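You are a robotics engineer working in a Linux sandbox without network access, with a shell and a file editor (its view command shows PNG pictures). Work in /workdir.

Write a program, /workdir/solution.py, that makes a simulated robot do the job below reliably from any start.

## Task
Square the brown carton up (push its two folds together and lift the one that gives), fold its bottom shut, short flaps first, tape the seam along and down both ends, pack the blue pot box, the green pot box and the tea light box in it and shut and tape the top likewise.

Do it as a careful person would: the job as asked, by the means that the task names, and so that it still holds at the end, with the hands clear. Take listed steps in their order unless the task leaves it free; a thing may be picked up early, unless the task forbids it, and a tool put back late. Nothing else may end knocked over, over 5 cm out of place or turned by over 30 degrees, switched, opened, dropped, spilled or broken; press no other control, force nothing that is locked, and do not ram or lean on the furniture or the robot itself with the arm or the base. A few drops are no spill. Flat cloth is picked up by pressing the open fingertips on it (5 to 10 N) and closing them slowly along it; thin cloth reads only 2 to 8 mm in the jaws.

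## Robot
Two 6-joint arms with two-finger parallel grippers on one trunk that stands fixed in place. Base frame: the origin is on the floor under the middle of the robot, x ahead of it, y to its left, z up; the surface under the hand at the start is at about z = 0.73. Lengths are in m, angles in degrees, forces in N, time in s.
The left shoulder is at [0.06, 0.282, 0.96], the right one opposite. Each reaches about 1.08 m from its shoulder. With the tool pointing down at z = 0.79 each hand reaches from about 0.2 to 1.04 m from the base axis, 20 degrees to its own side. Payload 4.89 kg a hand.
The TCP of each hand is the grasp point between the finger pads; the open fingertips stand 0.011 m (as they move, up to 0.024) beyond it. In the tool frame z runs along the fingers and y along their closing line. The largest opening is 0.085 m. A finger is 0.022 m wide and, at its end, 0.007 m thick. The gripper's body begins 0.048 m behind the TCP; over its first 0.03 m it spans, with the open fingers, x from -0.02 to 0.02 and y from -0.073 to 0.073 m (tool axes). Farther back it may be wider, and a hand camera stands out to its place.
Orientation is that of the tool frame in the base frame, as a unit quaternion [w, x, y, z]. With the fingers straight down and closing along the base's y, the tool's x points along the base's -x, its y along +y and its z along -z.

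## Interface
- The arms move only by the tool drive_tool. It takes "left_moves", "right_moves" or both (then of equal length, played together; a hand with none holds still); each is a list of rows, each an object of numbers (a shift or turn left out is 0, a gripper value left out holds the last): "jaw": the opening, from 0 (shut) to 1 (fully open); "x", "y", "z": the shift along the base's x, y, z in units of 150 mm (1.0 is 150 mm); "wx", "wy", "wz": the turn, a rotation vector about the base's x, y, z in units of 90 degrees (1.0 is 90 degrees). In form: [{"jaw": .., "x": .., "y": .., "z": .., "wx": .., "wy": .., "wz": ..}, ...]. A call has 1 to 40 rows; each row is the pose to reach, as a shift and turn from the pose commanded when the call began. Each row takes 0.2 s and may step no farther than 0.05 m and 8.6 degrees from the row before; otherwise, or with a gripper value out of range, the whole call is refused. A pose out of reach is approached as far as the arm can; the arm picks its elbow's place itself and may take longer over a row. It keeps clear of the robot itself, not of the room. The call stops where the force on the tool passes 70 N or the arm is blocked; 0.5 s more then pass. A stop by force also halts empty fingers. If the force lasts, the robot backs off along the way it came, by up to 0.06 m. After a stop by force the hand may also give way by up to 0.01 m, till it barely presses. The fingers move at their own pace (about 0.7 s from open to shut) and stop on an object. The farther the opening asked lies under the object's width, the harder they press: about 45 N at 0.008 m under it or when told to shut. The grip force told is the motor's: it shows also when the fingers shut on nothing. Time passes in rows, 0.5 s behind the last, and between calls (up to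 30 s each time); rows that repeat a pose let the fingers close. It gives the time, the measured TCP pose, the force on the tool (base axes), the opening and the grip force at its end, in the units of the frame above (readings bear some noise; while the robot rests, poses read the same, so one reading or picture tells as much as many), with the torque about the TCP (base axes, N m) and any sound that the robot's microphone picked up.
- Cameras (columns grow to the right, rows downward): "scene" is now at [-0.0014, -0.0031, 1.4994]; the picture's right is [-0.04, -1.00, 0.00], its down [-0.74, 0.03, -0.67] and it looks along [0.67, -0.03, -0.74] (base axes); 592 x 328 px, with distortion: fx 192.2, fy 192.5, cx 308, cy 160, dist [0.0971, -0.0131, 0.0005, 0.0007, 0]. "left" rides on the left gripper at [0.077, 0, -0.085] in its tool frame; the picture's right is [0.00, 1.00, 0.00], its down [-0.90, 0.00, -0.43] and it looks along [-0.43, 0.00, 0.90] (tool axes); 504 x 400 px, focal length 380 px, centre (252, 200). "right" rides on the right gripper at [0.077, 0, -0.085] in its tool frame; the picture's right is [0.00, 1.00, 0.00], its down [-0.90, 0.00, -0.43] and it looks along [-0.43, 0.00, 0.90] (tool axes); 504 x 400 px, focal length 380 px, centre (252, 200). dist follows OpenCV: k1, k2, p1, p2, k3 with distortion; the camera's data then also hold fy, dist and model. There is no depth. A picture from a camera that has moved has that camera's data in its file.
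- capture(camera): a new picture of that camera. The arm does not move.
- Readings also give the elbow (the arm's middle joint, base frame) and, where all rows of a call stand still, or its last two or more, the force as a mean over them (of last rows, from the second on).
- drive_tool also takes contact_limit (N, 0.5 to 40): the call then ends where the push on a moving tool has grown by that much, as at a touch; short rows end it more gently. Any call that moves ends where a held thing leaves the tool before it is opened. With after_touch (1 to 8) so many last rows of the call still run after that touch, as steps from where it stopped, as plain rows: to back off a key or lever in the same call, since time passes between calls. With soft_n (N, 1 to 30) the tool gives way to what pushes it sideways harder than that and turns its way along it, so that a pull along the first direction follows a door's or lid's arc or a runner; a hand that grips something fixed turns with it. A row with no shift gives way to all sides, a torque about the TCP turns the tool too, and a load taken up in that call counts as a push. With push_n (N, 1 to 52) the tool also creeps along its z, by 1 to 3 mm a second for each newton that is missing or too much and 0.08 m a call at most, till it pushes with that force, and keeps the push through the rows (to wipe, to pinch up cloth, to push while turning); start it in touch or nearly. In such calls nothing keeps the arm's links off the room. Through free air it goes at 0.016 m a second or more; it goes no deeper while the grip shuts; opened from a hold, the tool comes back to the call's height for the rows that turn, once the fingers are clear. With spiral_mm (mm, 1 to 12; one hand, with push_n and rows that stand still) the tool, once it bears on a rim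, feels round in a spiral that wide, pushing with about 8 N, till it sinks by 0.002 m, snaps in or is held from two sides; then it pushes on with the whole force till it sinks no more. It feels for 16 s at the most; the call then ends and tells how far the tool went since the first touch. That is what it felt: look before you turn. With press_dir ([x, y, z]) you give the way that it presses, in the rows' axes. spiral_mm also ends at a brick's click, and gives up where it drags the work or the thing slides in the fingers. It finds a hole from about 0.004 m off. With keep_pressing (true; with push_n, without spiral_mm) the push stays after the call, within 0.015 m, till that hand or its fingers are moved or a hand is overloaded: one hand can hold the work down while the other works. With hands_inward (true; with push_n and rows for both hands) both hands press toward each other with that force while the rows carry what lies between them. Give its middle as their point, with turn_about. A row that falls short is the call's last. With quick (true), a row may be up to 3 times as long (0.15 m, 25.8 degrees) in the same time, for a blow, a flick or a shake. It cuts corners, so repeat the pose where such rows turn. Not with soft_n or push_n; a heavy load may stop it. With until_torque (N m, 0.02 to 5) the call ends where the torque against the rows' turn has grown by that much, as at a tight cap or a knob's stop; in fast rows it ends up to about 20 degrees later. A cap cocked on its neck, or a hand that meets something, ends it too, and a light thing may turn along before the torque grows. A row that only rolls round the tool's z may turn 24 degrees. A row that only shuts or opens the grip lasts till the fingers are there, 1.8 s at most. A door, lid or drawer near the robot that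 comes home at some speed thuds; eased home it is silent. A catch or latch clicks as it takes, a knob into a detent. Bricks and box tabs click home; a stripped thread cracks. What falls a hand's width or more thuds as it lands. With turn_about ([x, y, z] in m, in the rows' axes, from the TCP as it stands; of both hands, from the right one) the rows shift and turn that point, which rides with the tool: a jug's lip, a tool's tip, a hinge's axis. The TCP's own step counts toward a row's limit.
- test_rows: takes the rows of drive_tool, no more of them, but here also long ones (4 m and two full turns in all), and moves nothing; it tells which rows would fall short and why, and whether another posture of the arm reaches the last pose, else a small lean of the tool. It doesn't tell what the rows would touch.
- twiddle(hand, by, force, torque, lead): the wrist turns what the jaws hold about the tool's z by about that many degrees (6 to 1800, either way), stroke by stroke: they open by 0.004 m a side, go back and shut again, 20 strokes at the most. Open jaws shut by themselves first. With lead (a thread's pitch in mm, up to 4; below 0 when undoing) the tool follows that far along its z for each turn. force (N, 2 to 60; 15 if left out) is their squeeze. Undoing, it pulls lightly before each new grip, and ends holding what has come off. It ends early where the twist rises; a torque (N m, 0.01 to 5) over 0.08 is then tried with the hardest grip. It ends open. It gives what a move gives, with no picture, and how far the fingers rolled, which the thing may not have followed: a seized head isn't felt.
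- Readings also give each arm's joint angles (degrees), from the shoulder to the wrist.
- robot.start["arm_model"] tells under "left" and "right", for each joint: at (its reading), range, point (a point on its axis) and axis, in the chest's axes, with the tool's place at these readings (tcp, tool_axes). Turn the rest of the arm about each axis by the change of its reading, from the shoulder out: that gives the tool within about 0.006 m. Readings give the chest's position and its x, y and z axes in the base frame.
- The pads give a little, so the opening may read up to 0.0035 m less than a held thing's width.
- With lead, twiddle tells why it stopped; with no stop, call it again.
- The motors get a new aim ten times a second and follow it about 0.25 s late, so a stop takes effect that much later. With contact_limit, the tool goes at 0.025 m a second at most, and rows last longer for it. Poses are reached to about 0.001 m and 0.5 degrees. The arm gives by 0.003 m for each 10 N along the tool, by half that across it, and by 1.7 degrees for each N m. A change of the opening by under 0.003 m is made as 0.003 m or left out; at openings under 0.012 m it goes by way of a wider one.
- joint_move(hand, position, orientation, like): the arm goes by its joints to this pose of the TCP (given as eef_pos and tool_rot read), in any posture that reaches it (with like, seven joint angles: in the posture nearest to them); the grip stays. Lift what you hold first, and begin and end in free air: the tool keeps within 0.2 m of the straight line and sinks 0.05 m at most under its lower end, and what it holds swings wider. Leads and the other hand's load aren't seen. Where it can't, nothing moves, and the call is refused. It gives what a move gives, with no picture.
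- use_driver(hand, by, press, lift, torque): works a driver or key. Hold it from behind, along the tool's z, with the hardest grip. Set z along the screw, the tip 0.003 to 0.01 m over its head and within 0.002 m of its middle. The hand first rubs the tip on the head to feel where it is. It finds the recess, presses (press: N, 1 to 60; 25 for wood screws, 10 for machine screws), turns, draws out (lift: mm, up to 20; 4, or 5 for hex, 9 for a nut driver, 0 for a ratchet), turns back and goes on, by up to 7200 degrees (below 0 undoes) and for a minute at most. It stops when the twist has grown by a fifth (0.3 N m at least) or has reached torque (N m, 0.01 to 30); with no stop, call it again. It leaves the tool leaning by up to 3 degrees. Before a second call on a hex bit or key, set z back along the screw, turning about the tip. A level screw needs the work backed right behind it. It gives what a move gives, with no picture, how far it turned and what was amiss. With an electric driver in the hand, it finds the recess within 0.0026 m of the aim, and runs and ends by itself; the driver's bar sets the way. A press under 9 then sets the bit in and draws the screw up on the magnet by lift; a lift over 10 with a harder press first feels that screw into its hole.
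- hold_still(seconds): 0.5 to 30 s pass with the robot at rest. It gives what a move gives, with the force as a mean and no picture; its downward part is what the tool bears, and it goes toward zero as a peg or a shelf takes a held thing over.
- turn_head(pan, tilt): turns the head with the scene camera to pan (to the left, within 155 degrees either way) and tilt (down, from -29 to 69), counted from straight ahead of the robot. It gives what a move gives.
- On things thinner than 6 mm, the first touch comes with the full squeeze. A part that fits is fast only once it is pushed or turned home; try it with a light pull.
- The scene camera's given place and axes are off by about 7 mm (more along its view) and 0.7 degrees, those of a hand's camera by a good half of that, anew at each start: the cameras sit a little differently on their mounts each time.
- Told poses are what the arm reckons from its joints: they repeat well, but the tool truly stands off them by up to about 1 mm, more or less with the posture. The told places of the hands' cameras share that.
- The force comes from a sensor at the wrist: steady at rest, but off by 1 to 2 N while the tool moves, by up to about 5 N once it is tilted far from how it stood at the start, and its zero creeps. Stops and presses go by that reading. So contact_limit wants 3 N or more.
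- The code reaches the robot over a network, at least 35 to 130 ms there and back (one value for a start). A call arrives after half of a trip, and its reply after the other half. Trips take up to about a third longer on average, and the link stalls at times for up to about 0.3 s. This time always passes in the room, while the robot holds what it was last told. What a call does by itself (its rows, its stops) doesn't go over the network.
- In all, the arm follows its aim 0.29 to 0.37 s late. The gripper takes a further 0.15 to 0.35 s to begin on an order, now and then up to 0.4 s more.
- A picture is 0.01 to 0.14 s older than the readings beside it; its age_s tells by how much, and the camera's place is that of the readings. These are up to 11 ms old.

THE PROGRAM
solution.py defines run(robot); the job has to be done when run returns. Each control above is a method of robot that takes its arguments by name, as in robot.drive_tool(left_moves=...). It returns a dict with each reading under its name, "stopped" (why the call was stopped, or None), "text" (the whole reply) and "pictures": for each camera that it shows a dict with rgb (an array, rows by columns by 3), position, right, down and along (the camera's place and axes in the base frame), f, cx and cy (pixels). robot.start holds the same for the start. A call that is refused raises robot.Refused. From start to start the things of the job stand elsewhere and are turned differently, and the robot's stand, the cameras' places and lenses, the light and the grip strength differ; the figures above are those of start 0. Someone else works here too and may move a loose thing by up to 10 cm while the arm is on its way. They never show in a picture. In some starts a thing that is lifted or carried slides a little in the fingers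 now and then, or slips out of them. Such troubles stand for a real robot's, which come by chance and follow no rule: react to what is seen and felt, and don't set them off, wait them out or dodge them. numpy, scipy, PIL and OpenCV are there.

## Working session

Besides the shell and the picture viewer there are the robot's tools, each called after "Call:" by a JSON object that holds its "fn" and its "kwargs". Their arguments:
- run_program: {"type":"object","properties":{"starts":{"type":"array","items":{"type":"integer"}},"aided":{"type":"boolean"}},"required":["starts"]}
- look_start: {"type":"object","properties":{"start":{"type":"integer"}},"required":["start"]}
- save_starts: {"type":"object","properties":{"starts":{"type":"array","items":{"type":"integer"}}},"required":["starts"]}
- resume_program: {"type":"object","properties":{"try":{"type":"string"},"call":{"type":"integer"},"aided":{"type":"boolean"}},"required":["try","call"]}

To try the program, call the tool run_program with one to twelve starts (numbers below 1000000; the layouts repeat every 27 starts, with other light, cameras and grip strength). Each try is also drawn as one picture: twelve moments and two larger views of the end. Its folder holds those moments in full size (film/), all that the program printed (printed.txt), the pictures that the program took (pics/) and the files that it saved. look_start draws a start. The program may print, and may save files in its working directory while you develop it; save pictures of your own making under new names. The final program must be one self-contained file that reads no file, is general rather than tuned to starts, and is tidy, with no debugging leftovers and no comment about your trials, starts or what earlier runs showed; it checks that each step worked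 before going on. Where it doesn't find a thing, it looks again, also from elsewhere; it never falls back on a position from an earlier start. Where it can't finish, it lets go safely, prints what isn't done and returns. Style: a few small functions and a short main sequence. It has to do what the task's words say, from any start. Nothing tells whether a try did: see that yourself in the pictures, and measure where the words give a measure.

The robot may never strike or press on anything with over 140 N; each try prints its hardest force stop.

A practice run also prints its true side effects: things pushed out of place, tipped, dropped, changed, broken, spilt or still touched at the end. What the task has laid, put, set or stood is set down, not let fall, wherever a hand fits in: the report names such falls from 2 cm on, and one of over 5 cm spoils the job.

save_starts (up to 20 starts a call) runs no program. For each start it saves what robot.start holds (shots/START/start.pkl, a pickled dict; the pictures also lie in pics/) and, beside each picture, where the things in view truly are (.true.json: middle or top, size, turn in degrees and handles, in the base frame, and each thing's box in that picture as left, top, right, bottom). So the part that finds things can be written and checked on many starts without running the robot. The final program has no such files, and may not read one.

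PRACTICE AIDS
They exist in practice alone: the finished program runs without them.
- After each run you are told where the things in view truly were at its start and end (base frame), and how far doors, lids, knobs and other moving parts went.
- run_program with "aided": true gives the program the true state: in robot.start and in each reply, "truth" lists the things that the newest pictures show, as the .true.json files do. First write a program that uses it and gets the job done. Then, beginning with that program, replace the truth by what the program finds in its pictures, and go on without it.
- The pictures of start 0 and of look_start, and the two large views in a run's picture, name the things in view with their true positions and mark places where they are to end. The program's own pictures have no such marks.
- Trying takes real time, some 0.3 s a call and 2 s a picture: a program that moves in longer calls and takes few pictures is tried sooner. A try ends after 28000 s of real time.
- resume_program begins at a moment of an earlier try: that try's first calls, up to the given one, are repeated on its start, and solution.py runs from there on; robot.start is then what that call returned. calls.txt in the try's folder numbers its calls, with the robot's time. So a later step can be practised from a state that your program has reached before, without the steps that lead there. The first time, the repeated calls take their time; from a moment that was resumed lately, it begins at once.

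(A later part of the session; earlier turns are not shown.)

```bash
cd /workdir; ls; ls src tmp runs; wc -l src/*
```

```text
__pycache__
core.py
dev.py
exp.py
geo.py
geo2.py
kin.py
lay.py
lib0.py
pics
plan.py
runs
shots
solution.py
src
start0
tmp
runs:
003_start4
004_start4
005_start4
006_start4
007_start4
008_start4
009_start4
010_start4
011_start4
012_start4
013_start4
014_start4
015_start4
016_start4
017_start4
018_start4
019_start4
020_start4
021_start4
022_start4
023_start4
024_start4
025_start4
026_start4
027_start4
028_start4
029_start4
030_start4
031_start4
032_start4

src:
a_core.py
b_poses.py
c_plan.py
e_steps.py

tmp:
dry.py
load.py
log.sh
m.png
m2.png
mont.py
o1.txt
o2.txt
pm.py
rect.py
s1.py
s25.py
scan.py
scan2.py
scan3.py
scan4.py
t1.py
t2.py
t3.py
t4.py
t5.py
t6.py
t7.py
  227 src/a_core.py
  135 src/b_poses.py
  230 src/c_plan.py
  312 src/e_steps.py
  904 total
```

```bash
cd /workdir; cat src/a_core.py src/b_poses.py
```

```text
import itertools
import re

import cv2
import numpy as np
from scipy.spatial.transform import Rotation

X, Y, Z = np.eye(3)
HANDS = ('left', 'right')
SIDE = {'left': 1, 'right': -1}
JOINT_RANGE = np.array([[-170, 170], [-95, 112], [2, 164], [-66, 273], [-170, 170], [-175, 175]])
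inv = np.linalg.inv
norm = np.linalg.norm


class Trouble(Exception):
    """A step did not work."""


class Slipped(Trouble):
    """The hand lost what it held."""


# ---------------------------------------------------------------- geometry

def unit(v):
    return np.asarray(v, float) / norm(v)


def cross(a, b):
    return np.array([a[1] * b[2] - a[2] * b[1], a[2] * b[0] - a[0] * b[2], a[0] * b[1] - a[1] * b[0]])


def heading(deg):
    return np.array([np.cos(np.radians(deg)), np.sin(np.radians(deg)), 0.0])


def azimuth(v):
    return np.degrees(np.arctan2(v[1], v[0]))


def wrap(deg, period=360):
    return (deg + period / 2) % period - period / 2


def sind(deg):
    return np.sin(np.radians(deg))


def cosd(deg):
    return np.cos(np.radians(deg))


def pose(p=(0, 0, 0), R=np.eye(3)):
    T = np.eye(4)
    T[:3, :3], T[:3, 3] = R, p
    return T


def shift(x=0.0, y=0.0, z=0.0):
    return pose((x, y, z))


def turn(axis, deg):
    return pose(R=cv2.Rodrigues(unit(axis) * np.radians(deg))[0])


def pointing(z, x):
    """Orientation with its z along z and its x as near to x as can be."""
    z = unit(z)
    x = unit(x - z * (z @ x))
    return pose(R=np.array([x, cross(z, x), z]).T)


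def apply(T, p):
    return np.asarray(p, float) @ T[:3, :3].T + T[:3, 3]


def rotvec(A, B):
    """The turn from A to B about base axes, in degrees."""
    return np.degrees(Rotation.from_matrix(B[:3, :3] @ A[:3, :3].T).as_rotvec())


def between(A, B, t):
    R = Rotation.from_rotvec(np.radians(rotvec(A, B)) * t).as_matrix() @ A[:3, :3]
    return pose(A[:3, 3] * (1 - t) + B[:3, 3] * t, R)


def apart(A, B):
    return norm(A[:3, 3] - B[:3, 3])


# ---------------------------------------------------------------- arm model

def shoulder(hand):
    return np.array([0.06, 0.42 * SIDE[hand], 0.96])


def arm_points(hand, q):
    """Tool pose, the arm's joints from shoulder to wrist, and the elbow's axis at joint angles q."""
    s = SIDE[hand]
    out, side = heading(-s * q[0]), s * heading(90 - s * q[0])
    elbow = shoulder(hand) + 0.425 * (sind(q[1]) * out + cosd(q[1]) * Z)
    wrist1 = elbow + 0.392 * (sind(q[1] + q[2]) * out + cosd(q[1] + q[2]) * Z)
    pitch = q[1] + q[2] - q[3]
    axis = cosd(pitch) * out - sind(pitch) * Z
    wrist2 = wrist1 - 0.1333 * side
    wrist3 = wrist2 + 0.1 * axis
    z = -sind(q[4]) * (sind(pitch) * out + cosd(pitch) * Z) - cosd(q[4]) * side
    T = pose(wrist3 + 0.242 * z) @ pointing(z, -axis) @ turn(Z, -s * q[5])
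    return T, (shoulder(hand), elbow, wrist1, wrist2, wrist3), side


def joints(hand, T):
    """Joint angles for a tool pose in the arm's usual posture; out of reach, the elbow comes out straight."""
    s, z = SIDE[hand], T[:3, 2]
    d = T[:3, 3] - 0.242 * z - shoulder(hand)
    pan = azimuth(d) + s * np.degrees(np.arcsin(min(1, 0.1333 / norm(d[:2]))))
    out, left = heading(pan), heading(pan + 90)
    axis = unit(cross(z, left))
    far, high = (d - 0.1 * axis) @ out, (d - 0.1 * axis)[2]
    c = np.clip((far ** 2 + high ** 2 - 0.425 ** 2 - 0.392 ** 2) / (2 * 0.425 * 0.392), -1, 1)
    elbow = np.degrees(np.arccos(c))
    lift = np.degrees(np.arctan2(far, high) - np.arctan2(0.392 * sind(elbow), 0.425 + 0.392 * c))
    pitch = np.degrees(np.arctan2(-axis[2], axis @ out))
    swing = np.degrees(np.arctan2(z @ cross(left, axis), -s * z @ left))
    roll = -s * np.degrees(np.arctan2(T[:3, 0] @ cross(axis, z), -T[:3, 0] @ axis))
    return np.array([-s * pan, lift, elbow, wrap(lift + elbow - pitch - 103) + 103, swing, roll])


def angles(poses):
    return {h: joints(h, T) for h, T in poses.items()}


# ---------------------------------------------------------------- moving

class Arms:
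    """Both arms. A dict of hand: tool pose (4 x 4, base frame) is one station; a path is a list of stations."""

    def __init__(self, robot):
        self.robot, self.last = robot, robot.start
        self.aim = {h: self.measured(h) for h in HANDS}
        self.sounds = []

    def measured(self, hand):
        w, x, y, z = self.last[hand + '_tool_rot']
        return pose(self.last[hand + '_eef_pos'], Rotation.from_quat([x, y, z, w]).as_matrix())

    def force(self, hand):
        return np.array(self.last[hand + '_force'])

    def width(self, hand):
        return self.last[hand + '_grip_width']

    def grip(self, hand):
        return self.last[hand + '_grip_force']

    def _row(self, hand, T, opening):
        step = np.r_[(T[:3, 3] - self.aim[hand][:3, 3]) / 0.15, rotvec(self.aim[hand], T) / 90]
        row = dict(zip(('x', 'y', 'z', 'wx', 'wy', 'wz'), map(float, step)))
        return row if opening is None else dict(row, jaw=float(min(1, opening / 0.085)))

    def _spaced(self, path, step, deg):
        """The path, from the present aim on, cut into rows that are short enough."""
        rows, at = [], self.aim
        for to in path:
            n = max(max(apart(at[h], T) / step, norm(rotvec(at[h], T)) / deg) for h, T in to.items())
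            n = max(1, int(np.ceil(n - 1e-6)))
            rows += [{h: between(at[h], T, (i + 1) / n) for h, T in to.items()} for i in range(n)]
            at = to
        return rows

    def slide(self, path, opening=None, step=0.015, deg=7.5, limit=None, holding=False):
        """Go through the stations on straight lines; tells why it stopped, if it did."""
        rows = self._spaced(path, step, deg)
        openings = opening if isinstance(opening, dict) else dict.fromkeys(HANDS, opening)
        options = {'contact_limit': limit} if limit else {}
        while rows:
            moves = {h + '_moves': [self._row(h, row[h], openings.get(h)) for row in rows[:40]] for h in rows[0]}
            self.last = self.robot.drive_tool(**moves, **options)
            self.sounds += [line for line in self.last['text'].splitlines() if 'heard' in line]
            stop = self.last['stopped']
            if not stop:
                self.aim.update(rows[:40][-1])
                rows = rows[40:]
                continue
            self.aim = {h: self.measured(h) for h in HANDS}
            at_row = re.search(r'row (\d+)', stop)
            if 'left the tool' not in stop or not at_row:
                return stop
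            if holding:
                raise Slipped('it slipped out of the fingers')
            rows = self._spaced(rows[int(at_row.group(1)) - 1:], 0.049, 8.5)
        return None

    def glide(self, path, *args, **options):
        stop = self.slide(path, *args, **options)
        if stop:
            raise Trouble(stop)

    def swing(self, stations, **options):
        """Go by the joints from the first set of joint angles through the others."""
        path, ts = [], np.linspace(0, 1, 41)
        for a, b in zip(stations, stations[1:]):
            def at(t):
                return {h: arm_points(h, a[h] + (b[h] - a[h]) * t)[0] for h in b}
            fine = [at(t) for t in ts]
            rows = np.cumsum([0] + [max(max(apart(p[h], q[h]) / 0.035, norm(rotvec(p[h], q[h])) / 8) for h in b) + 1e-6
                                    for p, q in zip(fine, fine[1:])])
            path += [at(t) for t in np.interp(np.linspace(0, rows[-1], int(rows[-1]) + 2)[1:], rows, ts)]
        self.glide(path, step=0.049, deg=8.5, **options)

    def wait(self, hands, rows=2, opening=None, **options):
        self.glide([{h: self.aim[h] for h in hands}] * rows, opening, **options)

    def feel(self, station, values, along, newtons, **options):
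        """Step through station(value) until the hands are pushed back, each along its direction, that much harder.

        It gives the value for just that push."""
        self.glide([station(values[0])] * 3, **options)
        free, push = {h: self.force(h) for h in along}, 0.0
        for before, value in zip(values, values[1:]):
            self.glide([station(value)] * 3, **options)
            less, push = push, np.mean([(self.force(h) - free[h]) @ way for h, way in along.items()])
            if push > newtons:
                return np.interp(newtons, [less, push], [before, value])
        raise Trouble('nothing was felt where something should be')


# ---------------------------------------------------------------- the things, and where the hands go on them
# A carton frame has its origin in the middle of the upper face, x along the seam towards the left hand's end, z up.

LENGTH, WIDTH, WALL, FLAP, CARD = 0.2, 0.14, 0.101, 0.07, 0.0035
UPRIGHT, UPENDED = 0.1072, 0.1755  # height of the upper face, with the lower flaps shut and open
FLOOR = 0.0075                     # height of the floor inside
FOLD_STOP = 135                    # how far the folds of the flat carton open
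BOXES = {'blue pot box': (0.054, 0.054, 0.042), 'green pot box': (0.054, 0.054, 0.042),
         'tea light box': (0.12, 0.042, 0.036)}
CAMERA = pose((0.077, 0, -0.085)) @ pointing((-0.43, 0, 0.9), X)
GUN_AXIS = 0.029                   # the gun's frame lies on the board, x from handle to roller
ROLLER = np.array([0.139, -0.049, GUN_AXIS])


def raised(poses, z):
    return {h: shift(z=z) @ T for h, T in poses.items()}


class Opening:
    """The hands on the two folds of the carton: gives is 1 if the left fold gives, -1 if the right one does."""

    def __init__(self, gives, tilt):
        self.gives, self.tilt = gives, tilt

    def lying(self, flat, angle, up=0.0):
        """Frame on the diagonal of the carton, which is opened by angle and rests on its lower crease."""
        lifted = np.interp(angle, [0, 15, 50, 180], [0, 0, 25, 90])
        return (flat @ shift(-0.03 * self.gives, 0, 0.0065 + up) @ turn(Y, self.gives * (lifted - angle / 2))
                @ shift(0.03 * self.gives * cosd(angle / 2), 0, 0.17 * sind(angle / 2)))

    def standing(self, spot, up=0.0):
        """Frame on the diagonal of the carton, which stands on its top flaps."""
        return spot @ turn(Z, 48 * self.gives) @ shift(z=FLAP + WALL / 2 + up) @ turn(X, 90)

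    def hands(self, diagonal, angle, squeeze=0.0):
        half = 0.17 * cosd(angle / 2) + CARD * sind(angle / 2) - squeeze
        high = 0.03 * self.gives * sind(angle / 2)
        deep, lean = np.interp(angle, [110, 128], [0, 0.008]), np.interp(angle, [20, 60], [0, 12])
        return {h: diagonal @ shift(s * half, 0, s * high - deep) @ turn(Y, s * lean) @ turn(X, -self.tilt)
                @ pointing(-Z, s * X) @ shift(x=0.011, z=-0.024) for h, s in SIDE.items()}


def hinge(carton, hand, long):
    """Frame on the hinge of that hand's flap, x outward."""
    if long:
        return carton @ turn(Z, 90 * SIDE[hand]) @ shift(WIDTH / 2, 0, -CARD)
    return carton @ turn(Z, 90 - 90 * SIDE[hand]) @ shift(LENGTH / 2, 0, -0.0077)


def on_flap(at, angle, lean, radius, gap=0.0, inner=False, spread=False, yaw=0, camera=1):
    """Fingertips on a flap that is folded inward by angle."""
    R = turn(Z, yaw) @ turn(Y, lean) @ pointing(-Z, camera * X)
    normal = np.array([cosd(angle), 0, sind(angle)]) * (-1 if inner else 1)
    off = (0 if inner else CARD) + gap + abs(normal @ R[:3, :2]) @ [0.011, 0.0495 if spread else 0.007]
    tip = radius * np.array([-sind(angle), 0, cosd(angle)]) + normal * off
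    return at @ pose(tip) @ R @ shift(z=-0.011 if spread else -0.024)


def on_short_flaps(carton, angle, gap=0.0):
    lean = np.interp(angle, [90, 130], [20, 10])
    return {h: on_flap(hinge(carton, h, False), angle, lean, 0.045, gap) for h in HANDS}


def in_long_flaps(carton, angle, gap=0.0):
    return {h: on_flap(hinge(carton, h, True), angle, 20, 0.042, gap, inner=True) for h in HANDS}


def under_long_flaps(carton, angle, out=0.0):
    radius, gap = np.interp(angle, [-50, -25, 10], [0.05, 0.048, 0.042]), max(0, 0.025 * sind(-angle - 20))
    return {h: on_flap(hinge(carton, h, True) @ shift(x=out), angle, 20, radius, gap) for h in HANDS}


def spanning(carton, gap):
    """The open right hand, one finger on each short flap."""
    return {'right': on_flap(hinge(carton, 'right', True), 90, -15, 0.03, gap, spread=True)}


def on_first_flap(carton, angle, gap=0.0):
    """The left hand slides down the flap as it folds it, which keeps the carton in place."""
    radius, lean = np.interp(angle, [-30, 0, 45, 90], [0.05, 0.053, 0.04, 0.042]), np.interp(angle, [-10, 60], [22, 40])
    return {'left': on_flap(hinge(carton, 'left', True) @ shift(y=0.03), angle, lean, radius, gap)}


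def on_second_flap(carton, angle, yaw, gap=0.0, radius=None, along=0.05):
    radius = radius or np.interp(angle, [0, 60], [0.04, 0.045])
    at = hinge(carton, 'right', True) @ shift(y=along)
    return {'right': on_flap(at, angle, 40, radius, gap, spread=True, yaw=-yaw, camera=-1)}


def on_seam(carton, along, yaw, gap=0.0):
    """The open right hand, one finger on each long flap."""
    return on_second_flap(carton, 90, yaw, gap, 0.064, along)


def on_ends(axis, tilt, squeeze=0.0):
    """Half-open fingertips on the two end walls."""
    return {h: axis @ turn(X, tilt) @ shift(x=s * (LENGTH / 2 + CARD - squeeze)) @ turn(Y, s * 25)
            @ pointing(-Z, s * X) @ shift(x=0.011, z=-0.02) for h, s in SIDE.items()}


def box_grip(name):
    """The tool in a box's frame: from above, across its width, the camera towards its x."""
    length, width, height = BOXES[name]
    return shift(-min(0.012, (length - width) / 2), 0, height + 0.004) @ pointing(-Z, X)


def box_turns(name):
    return [turn(Z, yaw) for yaw in range(0, 360, 90 if BOXES[name][0] == BOXES[name][1] else 180)]


def box_slots(carton, name):
    """Frames on the carton's floor for a box; the hand's camera stays over the carton."""
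    floor = carton @ shift(z=FLOOR - UPRIGHT)
    if name == 'tea light box':
        return [floor @ shift(0.036) @ turn(Z, yaw) for yaw in (90, -90)]
    side = 1 if name == 'blue pot box' else -1
    return [floor @ shift(-0.036, -0.032 * side) @ turn(Z, 90 * side)]


def gun_grip(lean, up):
    return shift(-0.065, -0.018, GUN_AXIS + up) @ pointing((sind(lean), 0, -cosd(lean)), np.array([cosd(lean), 0, sind(lean)]))


GUN_TAKEN, GUN_HELD = gun_grip(40, 0.003), gun_grip(46, 0.002)  # lifted, the gun sags until it lies on the palm


def rolling(carton, along, up, pitch, grip=GUN_HELD):
    """The left hand, with the gun's roller at that place and its handle pitched up from behind."""
    return {'left': carton @ shift(along, 0, up) @ turn(Y, pitch) @ turn(X, -90) @ pose(-ROLLER) @ grip}


def viewing(point, along, distance, up):
    return pose(point - unit(along) * distance) @ pointing(along, up) @ inv(CAMERA)
```

```bash
cd /workdir; cat src/c_plan.py
```

```text
# ---------------------------------------------------------------- room to move

GUN_BALLS = np.array([[-0.14, -0.018, 0, 0.018], [-0.1, -0.018, 0, 0.018], [0.032, 0.01, 0, 0.058],
                      [0.09, -0.03, 0, 0.032], [0.132, -0.043, 0, 0.028]])
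GUN_LOAD = {'left': np.c_[apply(inv(GUN_HELD), GUN_BALLS[:, :3] + GUN_AXIS * Z), GUN_BALLS[:, 3]]}
BOARD, FLAT, GUN = (0.84, 0.33), (0.34, 0.241), (0.307, 0.125)
WORK_AREA = (0.3, 0.25)
ENOUGH = 0.025


class Bench:
    """Where the things are. Their frames lie on the board; the board's x points to the left hand's end."""

    def __init__(self, board, leaflet):
        self.board, self.leaflet = board, leaflet
        self.gun, self.boxes, self.carton, self.carton_size = None, {}, None, None
        self.loads = {}    # hand: what it carries, as balls in its tool frame
        self.busy = set()  # hands that hold or carry something

    def put_carton(self, frame, size):
        self.carton, self.carton_size = frame.copy(), size
        self.carton[2, 3] = self.board[2, 3]

    def loose(self):
        """Frame and size of the gun and the boxes, as far as they lie about."""
        gun = [] if self.gun is None else [(self.gun, (*GUN, 0.058))]
        return gun + [(T, BOXES[name]) for name, T in self.boxes.items()]

    def blocks(self, everything):
        """Things to keep clear of, each as the inverse of its frame and its half size."""
        things = [(self.board @ shift(z=-1.005), (3, 3, 1)), (self.leaflet @ turn(X, 26.8) @ shift(0, -0.03, -0.15), (0.42, 0.09, 0.3))]
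        if everything:
            things += self.loose() + ([] if self.carton is None else [(self.carton, self.carton_size)])
        return [(inv(T @ shift(z=size[2] / 2)), np.array(size) / 2) for T, size in things]


def arm_balls(hand, q, load, fingers):
    """The arm as balls (x, y, z, radius)."""
    T, (base, elbow, wrist1, wrist2, wrist3), side = arm_points(hand, q)
    rods = [(base - 0.138 * side, elbow - 0.138 * side, 0.06), (elbow - 0.16 * side, elbow, 0.06), (elbow, wrist1, 0.045),
            (wrist1 + 0.02 * side, wrist2, 0.042), (1.25 * wrist2 - 0.25 * wrist3, wrist3, 0.042)]
    tool = [((0, 0, -0.267), (0, 0, -0.11), 0.042), ((0, -0.045, -0.066), (0, 0.045, -0.066), 0.02),
            ((0, 0, -0.09), (0.07, 0, -0.09), 0.027)]
    if fingers:
        tool += [((0, s * 0.05, -0.04), (0, s * 0.038, 0.008), 0.013) for s in (-1, 1)]
    ends = np.array([(*a, r, *b, r) for a, b, r in rods] + [(*apply(T, a), r, *apply(T, b), r) for a, b, r in tool])
    t = np.linspace(0, 1, 6)[:, None, None]
    balls = (ends[:, :4] * (1 - t) + ends[:, 4:] * t).reshape(-1, 4)
    return balls if load is None else np.vstack([balls, np.c_[apply(T, load[:, :3]), load[:, 3]]])


def room(qs, blocks, loads, fingers=False):
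    """Least distance of the arms to the blocks, each other and the ends of their reach."""
    margins, arms = [], []
    for hand, q in qs.items():
        balls = arm_balls(hand, q, loads.get(hand), fingers)
        arms.append(balls)
        margins += [0.817 * (1 - cosd(q[2] / 2)) - 0.004, 0.006 * (q[:, None] - JOINT_RANGE).dot([[1, 0], [0, -1]]).min(),
                    0.004 * (82 - abs(abs(q[4]) - 90))]
        margins += [(norm(np.maximum(abs(apply(T, balls[:, :3])) - half, 0), axis=1) - balls[:, 3]).min() for T, half in blocks]
    for a, b in itertools.combinations(arms, 2):
        margins.append((norm(a[:, None, :3] - b[:, :3], axis=2) - a[:, None, 3] - b[:, 3]).min())
    return min(margins)


def least_room(bench, stations, loads={}, needed=0.0):
    """The room at the tightest of the stations; it gives up as soon as that is under what is needed."""
    blocks, least = bench.blocks(False), ENOUGH
    for station in stations:
        least = min(least, room(angles(station), blocks, loads))
        if least <= needed:
            break
    return least


def route(bench, start, goal):
    """Joint angles to go through, with detours where the direct way comes too near to something."""
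    blocks, chance = bench.blocks(True), np.random.default_rng(0)

    def room_at(qs):
        return room({**start, **qs}, blocks, bench.loads, fingers=True)

    def clear(a, b, margin):
        n = int(max(abs(a[h] - b[h]).max() for h in goal) / 4) + 2
        return all(room_at({h: a[h] + (b[h] - a[h]) * t for h in goal}) > margin
                   for t in chance.permutation(np.linspace(0, 1, n + 1)[1:-1]))

    most = min(room_at(start) - 0.004, room_at(goal) - 0.004, ENOUGH)
    for attempt in range(1500):
        spread, margin = min(25, attempt * 0.3), min(most, ENOUGH - attempt * 1.2e-5)
        parts = [[], [0.5], [0.25, 0.75]][min(attempt, 1 + attempt % 2)]
        way = [start] + [{h: start[h] + (goal[h] - start[h]) * t + chance.normal(0, spread, 6) * [0.5, 0.7, 0.7, 1, 1, 1]
                          for h in goal} for t in parts] + [goal]
        if all(room_at(q) > margin for q in way[1:-1]) and all(clear(a, b, margin) for a, b in zip(way, way[1:])):
            return way
    raise Trouble('there is no free way for the arm')


def gap_between(A, size_a, B, size_b):
    """Distance of two rectangles on the board; below 0 where they overlap."""
    axes = np.vstack([A[:2, :2].T, B[:2, :2].T])
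    reach = abs(axes @ A[:2, :2]) @ np.array(size_a[:2]) / 2 + abs(axes @ B[:2, :2]) @ np.array(size_b[:2]) / 2
    return (abs(axes @ (A[:2, 3] - B[:2, 3])) - reach).max()


def overhang(bench, T, size):
    on_board = inv(bench.board) @ T
    return max(0, *(abs(on_board[:2, 3]) + abs(on_board[:2, :2]) @ np.array(size[:2]) / 2 - np.array(BOARD) / 2))


# ---------------------------------------------------------------- choosing places and postures

def best(options, score):
    """The option with the highest score, and that score; of equals, the first."""
    scores = [score(option) for option in options]
    return options[int(np.argmax(scores))], max(scores)


def holding_yaw(bench, carton):
    """How the right hand is best turned while it holds the flaps for the tape."""
    def score(yaw):
        first, second = on_seam(carton, 0.05, yaw), on_seam(carton, -0.06, yaw)
        taping = [{**rolling(carton, 0.124, -0.058, 145), **second}, {**rolling(carton, -0.15, -0.055, 70), **first},
                  {**rolling(carton, -0.04, 0.009, 70), **first}, {**rolling(carton, 0.085, 0.011, 120), **second},
                  {**rolling(carton, 0.16, 0.03, 130), **second}]
        folding = [{**on_first_flap(carton, 90), **on_second_flap(carton, -30, yaw, 0.045)}, raised(first, 0.05),
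                   {**on_first_flap(carton, 90), **first}]
        least = least_room(bench, taping, GUN_LOAD)
        return least if least <= 0 else min(least, least_room(bench, folding))
    return best([20, 35, 50], score)


def tipping_tilt(bench, spot):
    """The hands' tilt from which the carton is best tipped by a quarter turn."""
    def score(tilt):
        return least_room(bench, (on_ends(spot @ shift(z=z), tilt + more, squeeze)
                                  for more in (0, 90, 45) for z, squeeze in ((0.0735, -0.04), (0.125, 0))))
    return best([-45, -60, -30, -70], score)


def spot_room(bench, spot, opening, needed):
    """The room for the whole job with the carton standing there."""
    low, high = spot @ shift(z=UPRIGHT), spot @ shift(z=UPENDED)
    stations = [in_long_flaps(low, -100), under_long_flaps(low, -50, 0.05), raised(in_long_flaps(low, 0, 0.016), 0.05),
                opening.hands(opening.standing(spot, 0.14), FOLD_STOP), opening.hands(opening.standing(spot), 50, -0.01)]
    for carton in (high, low):
        stations += [{**on_first_flap(carton, -30, 0.045), **spanning(carton, 0.09)}, on_short_flaps(carton, 133),
                     raised(on_short_flaps(carton, 0, 0.025), 0.05)]
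    least = least_room(bench, stations, needed=needed)
    for choose, frame in ((holding_yaw, high), (holding_yaw, low), (tipping_tilt, spot)):
        if least > needed:
            least = min(least, choose(bench, frame)[1])
    return least


def opening_area(flat):
    """The flat carton and the fingers' places at its folds."""
    return [(flat, FLAT), (flat, (FLAT[0] + 0.06, 0.06))]


def in_the_way(bench, areas):
    return [name for name, T in bench.boxes.items() if any(gap_between(T, BOXES[name], *area) < 0 for area in areas)]


def choose_spot(bench, opening):
    """Where on the board to work: with room for the arms, and with few boxes to set aside."""
    def cost(spot):
        return 0.002 * len(in_the_way(bench, [(spot, WORK_AREA)])) + 0.2 * overhang(bench, spot, (LENGTH + 0.02, WIDTH + 0.02))
    spots = [bench.board @ shift(x, y) @ turn(Z, yaw) for yaw in (0, -8, 8, -16, -30, -38, -45, -52)
             for y in (0.04, 0.02, 0.06, 0, 0.08, -0.03, -0.06) for x in np.arange(0.06, -0.33, -0.025)]
    chosen, top = None, 0.0
    for spot in sorted(spots, key=cost):
        if top + cost(spot) < ENOUGH - 0.001 and gap_between(spot, WORK_AREA, bench.gun, GUN) > 0:
            score = spot_room(bench, spot, opening, top + cost(spot)) - cost(spot)
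            if score > top:
                chosen, top = spot, score
    if chosen is None:
        raise Trouble('no place on the board is within reach of both hands')
    return chosen


def choose_opening(bench, flat, gives):
    """The nearest place at which the flat carton can be opened, and how."""
    def score(option):
        place, opening = option
        stations = [opening.hands(opening.lying(place, angle, up), angle, squeeze)
                    for angle, up, squeeze in ((0, 0, -0.015), (0, 0.07, -0.015), (FOLD_STOP, 0.06, 0))]
        to_gun = min(gap_between(bench.gun, GUN, *area) for area in opening_area(place))
        cost = (0.1 * apart(place, flat) + 0.01 * (apart(place, flat) > 0) + 0.0003 * (30 - opening.tilt)
                + 0.002 * len(in_the_way(bench, opening_area(place))))
        return min(least_room(bench, stations), ENOUGH + to_gun) - cost
    steps = (0, -0.03, 0.03, -0.06, 0.06, -0.1, 0.1)
    return best([(pose(bench.board[:3, :3] @ [x, y, 0]) @ flat, Opening(gives, tilt))
                 for x in steps for y in steps for tilt in (30, 20)], score)[0]


def choose_grip(bench, name, places):
    """Hand, frame of the box to take it by, and place to bring it to, with most room for fingers and arm."""
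    grip, here = box_grip(name), bench.boxes[name]

    def score(option):
        hand, box, place = option
        beside = [gap_between(box @ grip, (0.022, BOXES[name][1] + 0.036), *thing) for thing in bench.loose() if thing[0] is not here]
        least = least_room(bench, [{hand: shift(z=z) @ T @ grip} for T, z in ((box, 0), (box, 0.1), (place, 0), (place, 0.18))])
        return min([least] + [0.012 + gap for gap in beside]) - 0.001 * norm(shoulder(hand) - box[:3, 3])
    return best([(hand, here @ turned, place) for hand in HANDS for turned in box_turns(name) for place in places], score)[0]


def choose_view(bench, hands, point, distance, skip=0):
    """A pose from which a hand's camera looks down on the point, near to how the arm stands."""
    def cost(station):
        (hand, q), = angles(station).items()
        return abs(q - hands[hand]).max() / 100 + 2 * (1 + (station[hand] @ CAMERA)[2, 2]) - 200 * min(
            ENOUGH, room({**hands, hand: q}, blocks, {}, True))
    blocks = bench.blocks(True)
    views = [{hand: viewing(point, slant * heading(a) - Z, distance, heading(b))} for hand in hands if hand not in bench.busy
             for slant, a in [(0, 0)] + [(0.4, a) for a in range(0, 360, 60)] for b in range(0, 360, 45)]
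    return sorted(views, key=cost)[skip]


def free_places(bench, name, areas):
    """Places on the board where a box is in nobody's way, the nearest first."""
    size, here = BOXES[name], bench.boxes[name]
    others = [(T, s) for T, s in bench.loose() if T is not here] + areas
    places = [bench.board @ shift(x, y) @ turn(Z, yaw) for x in np.arange(-0.39, 0.4, 0.015)
              for y in np.linspace(-0.141, 0.141, 19) for yaw in (0, 90)]
    gaps = [min(0.03, *(gap_between(T, size, *other) for other in others)) if overhang(bench, T, size) < 0.004 else -1 for T in places]
    return [T for T, gap in sorted(zip(places, gaps), key=lambda p: apart(p[0], here) - 20 * p[1]) if gap > 0.012]
```

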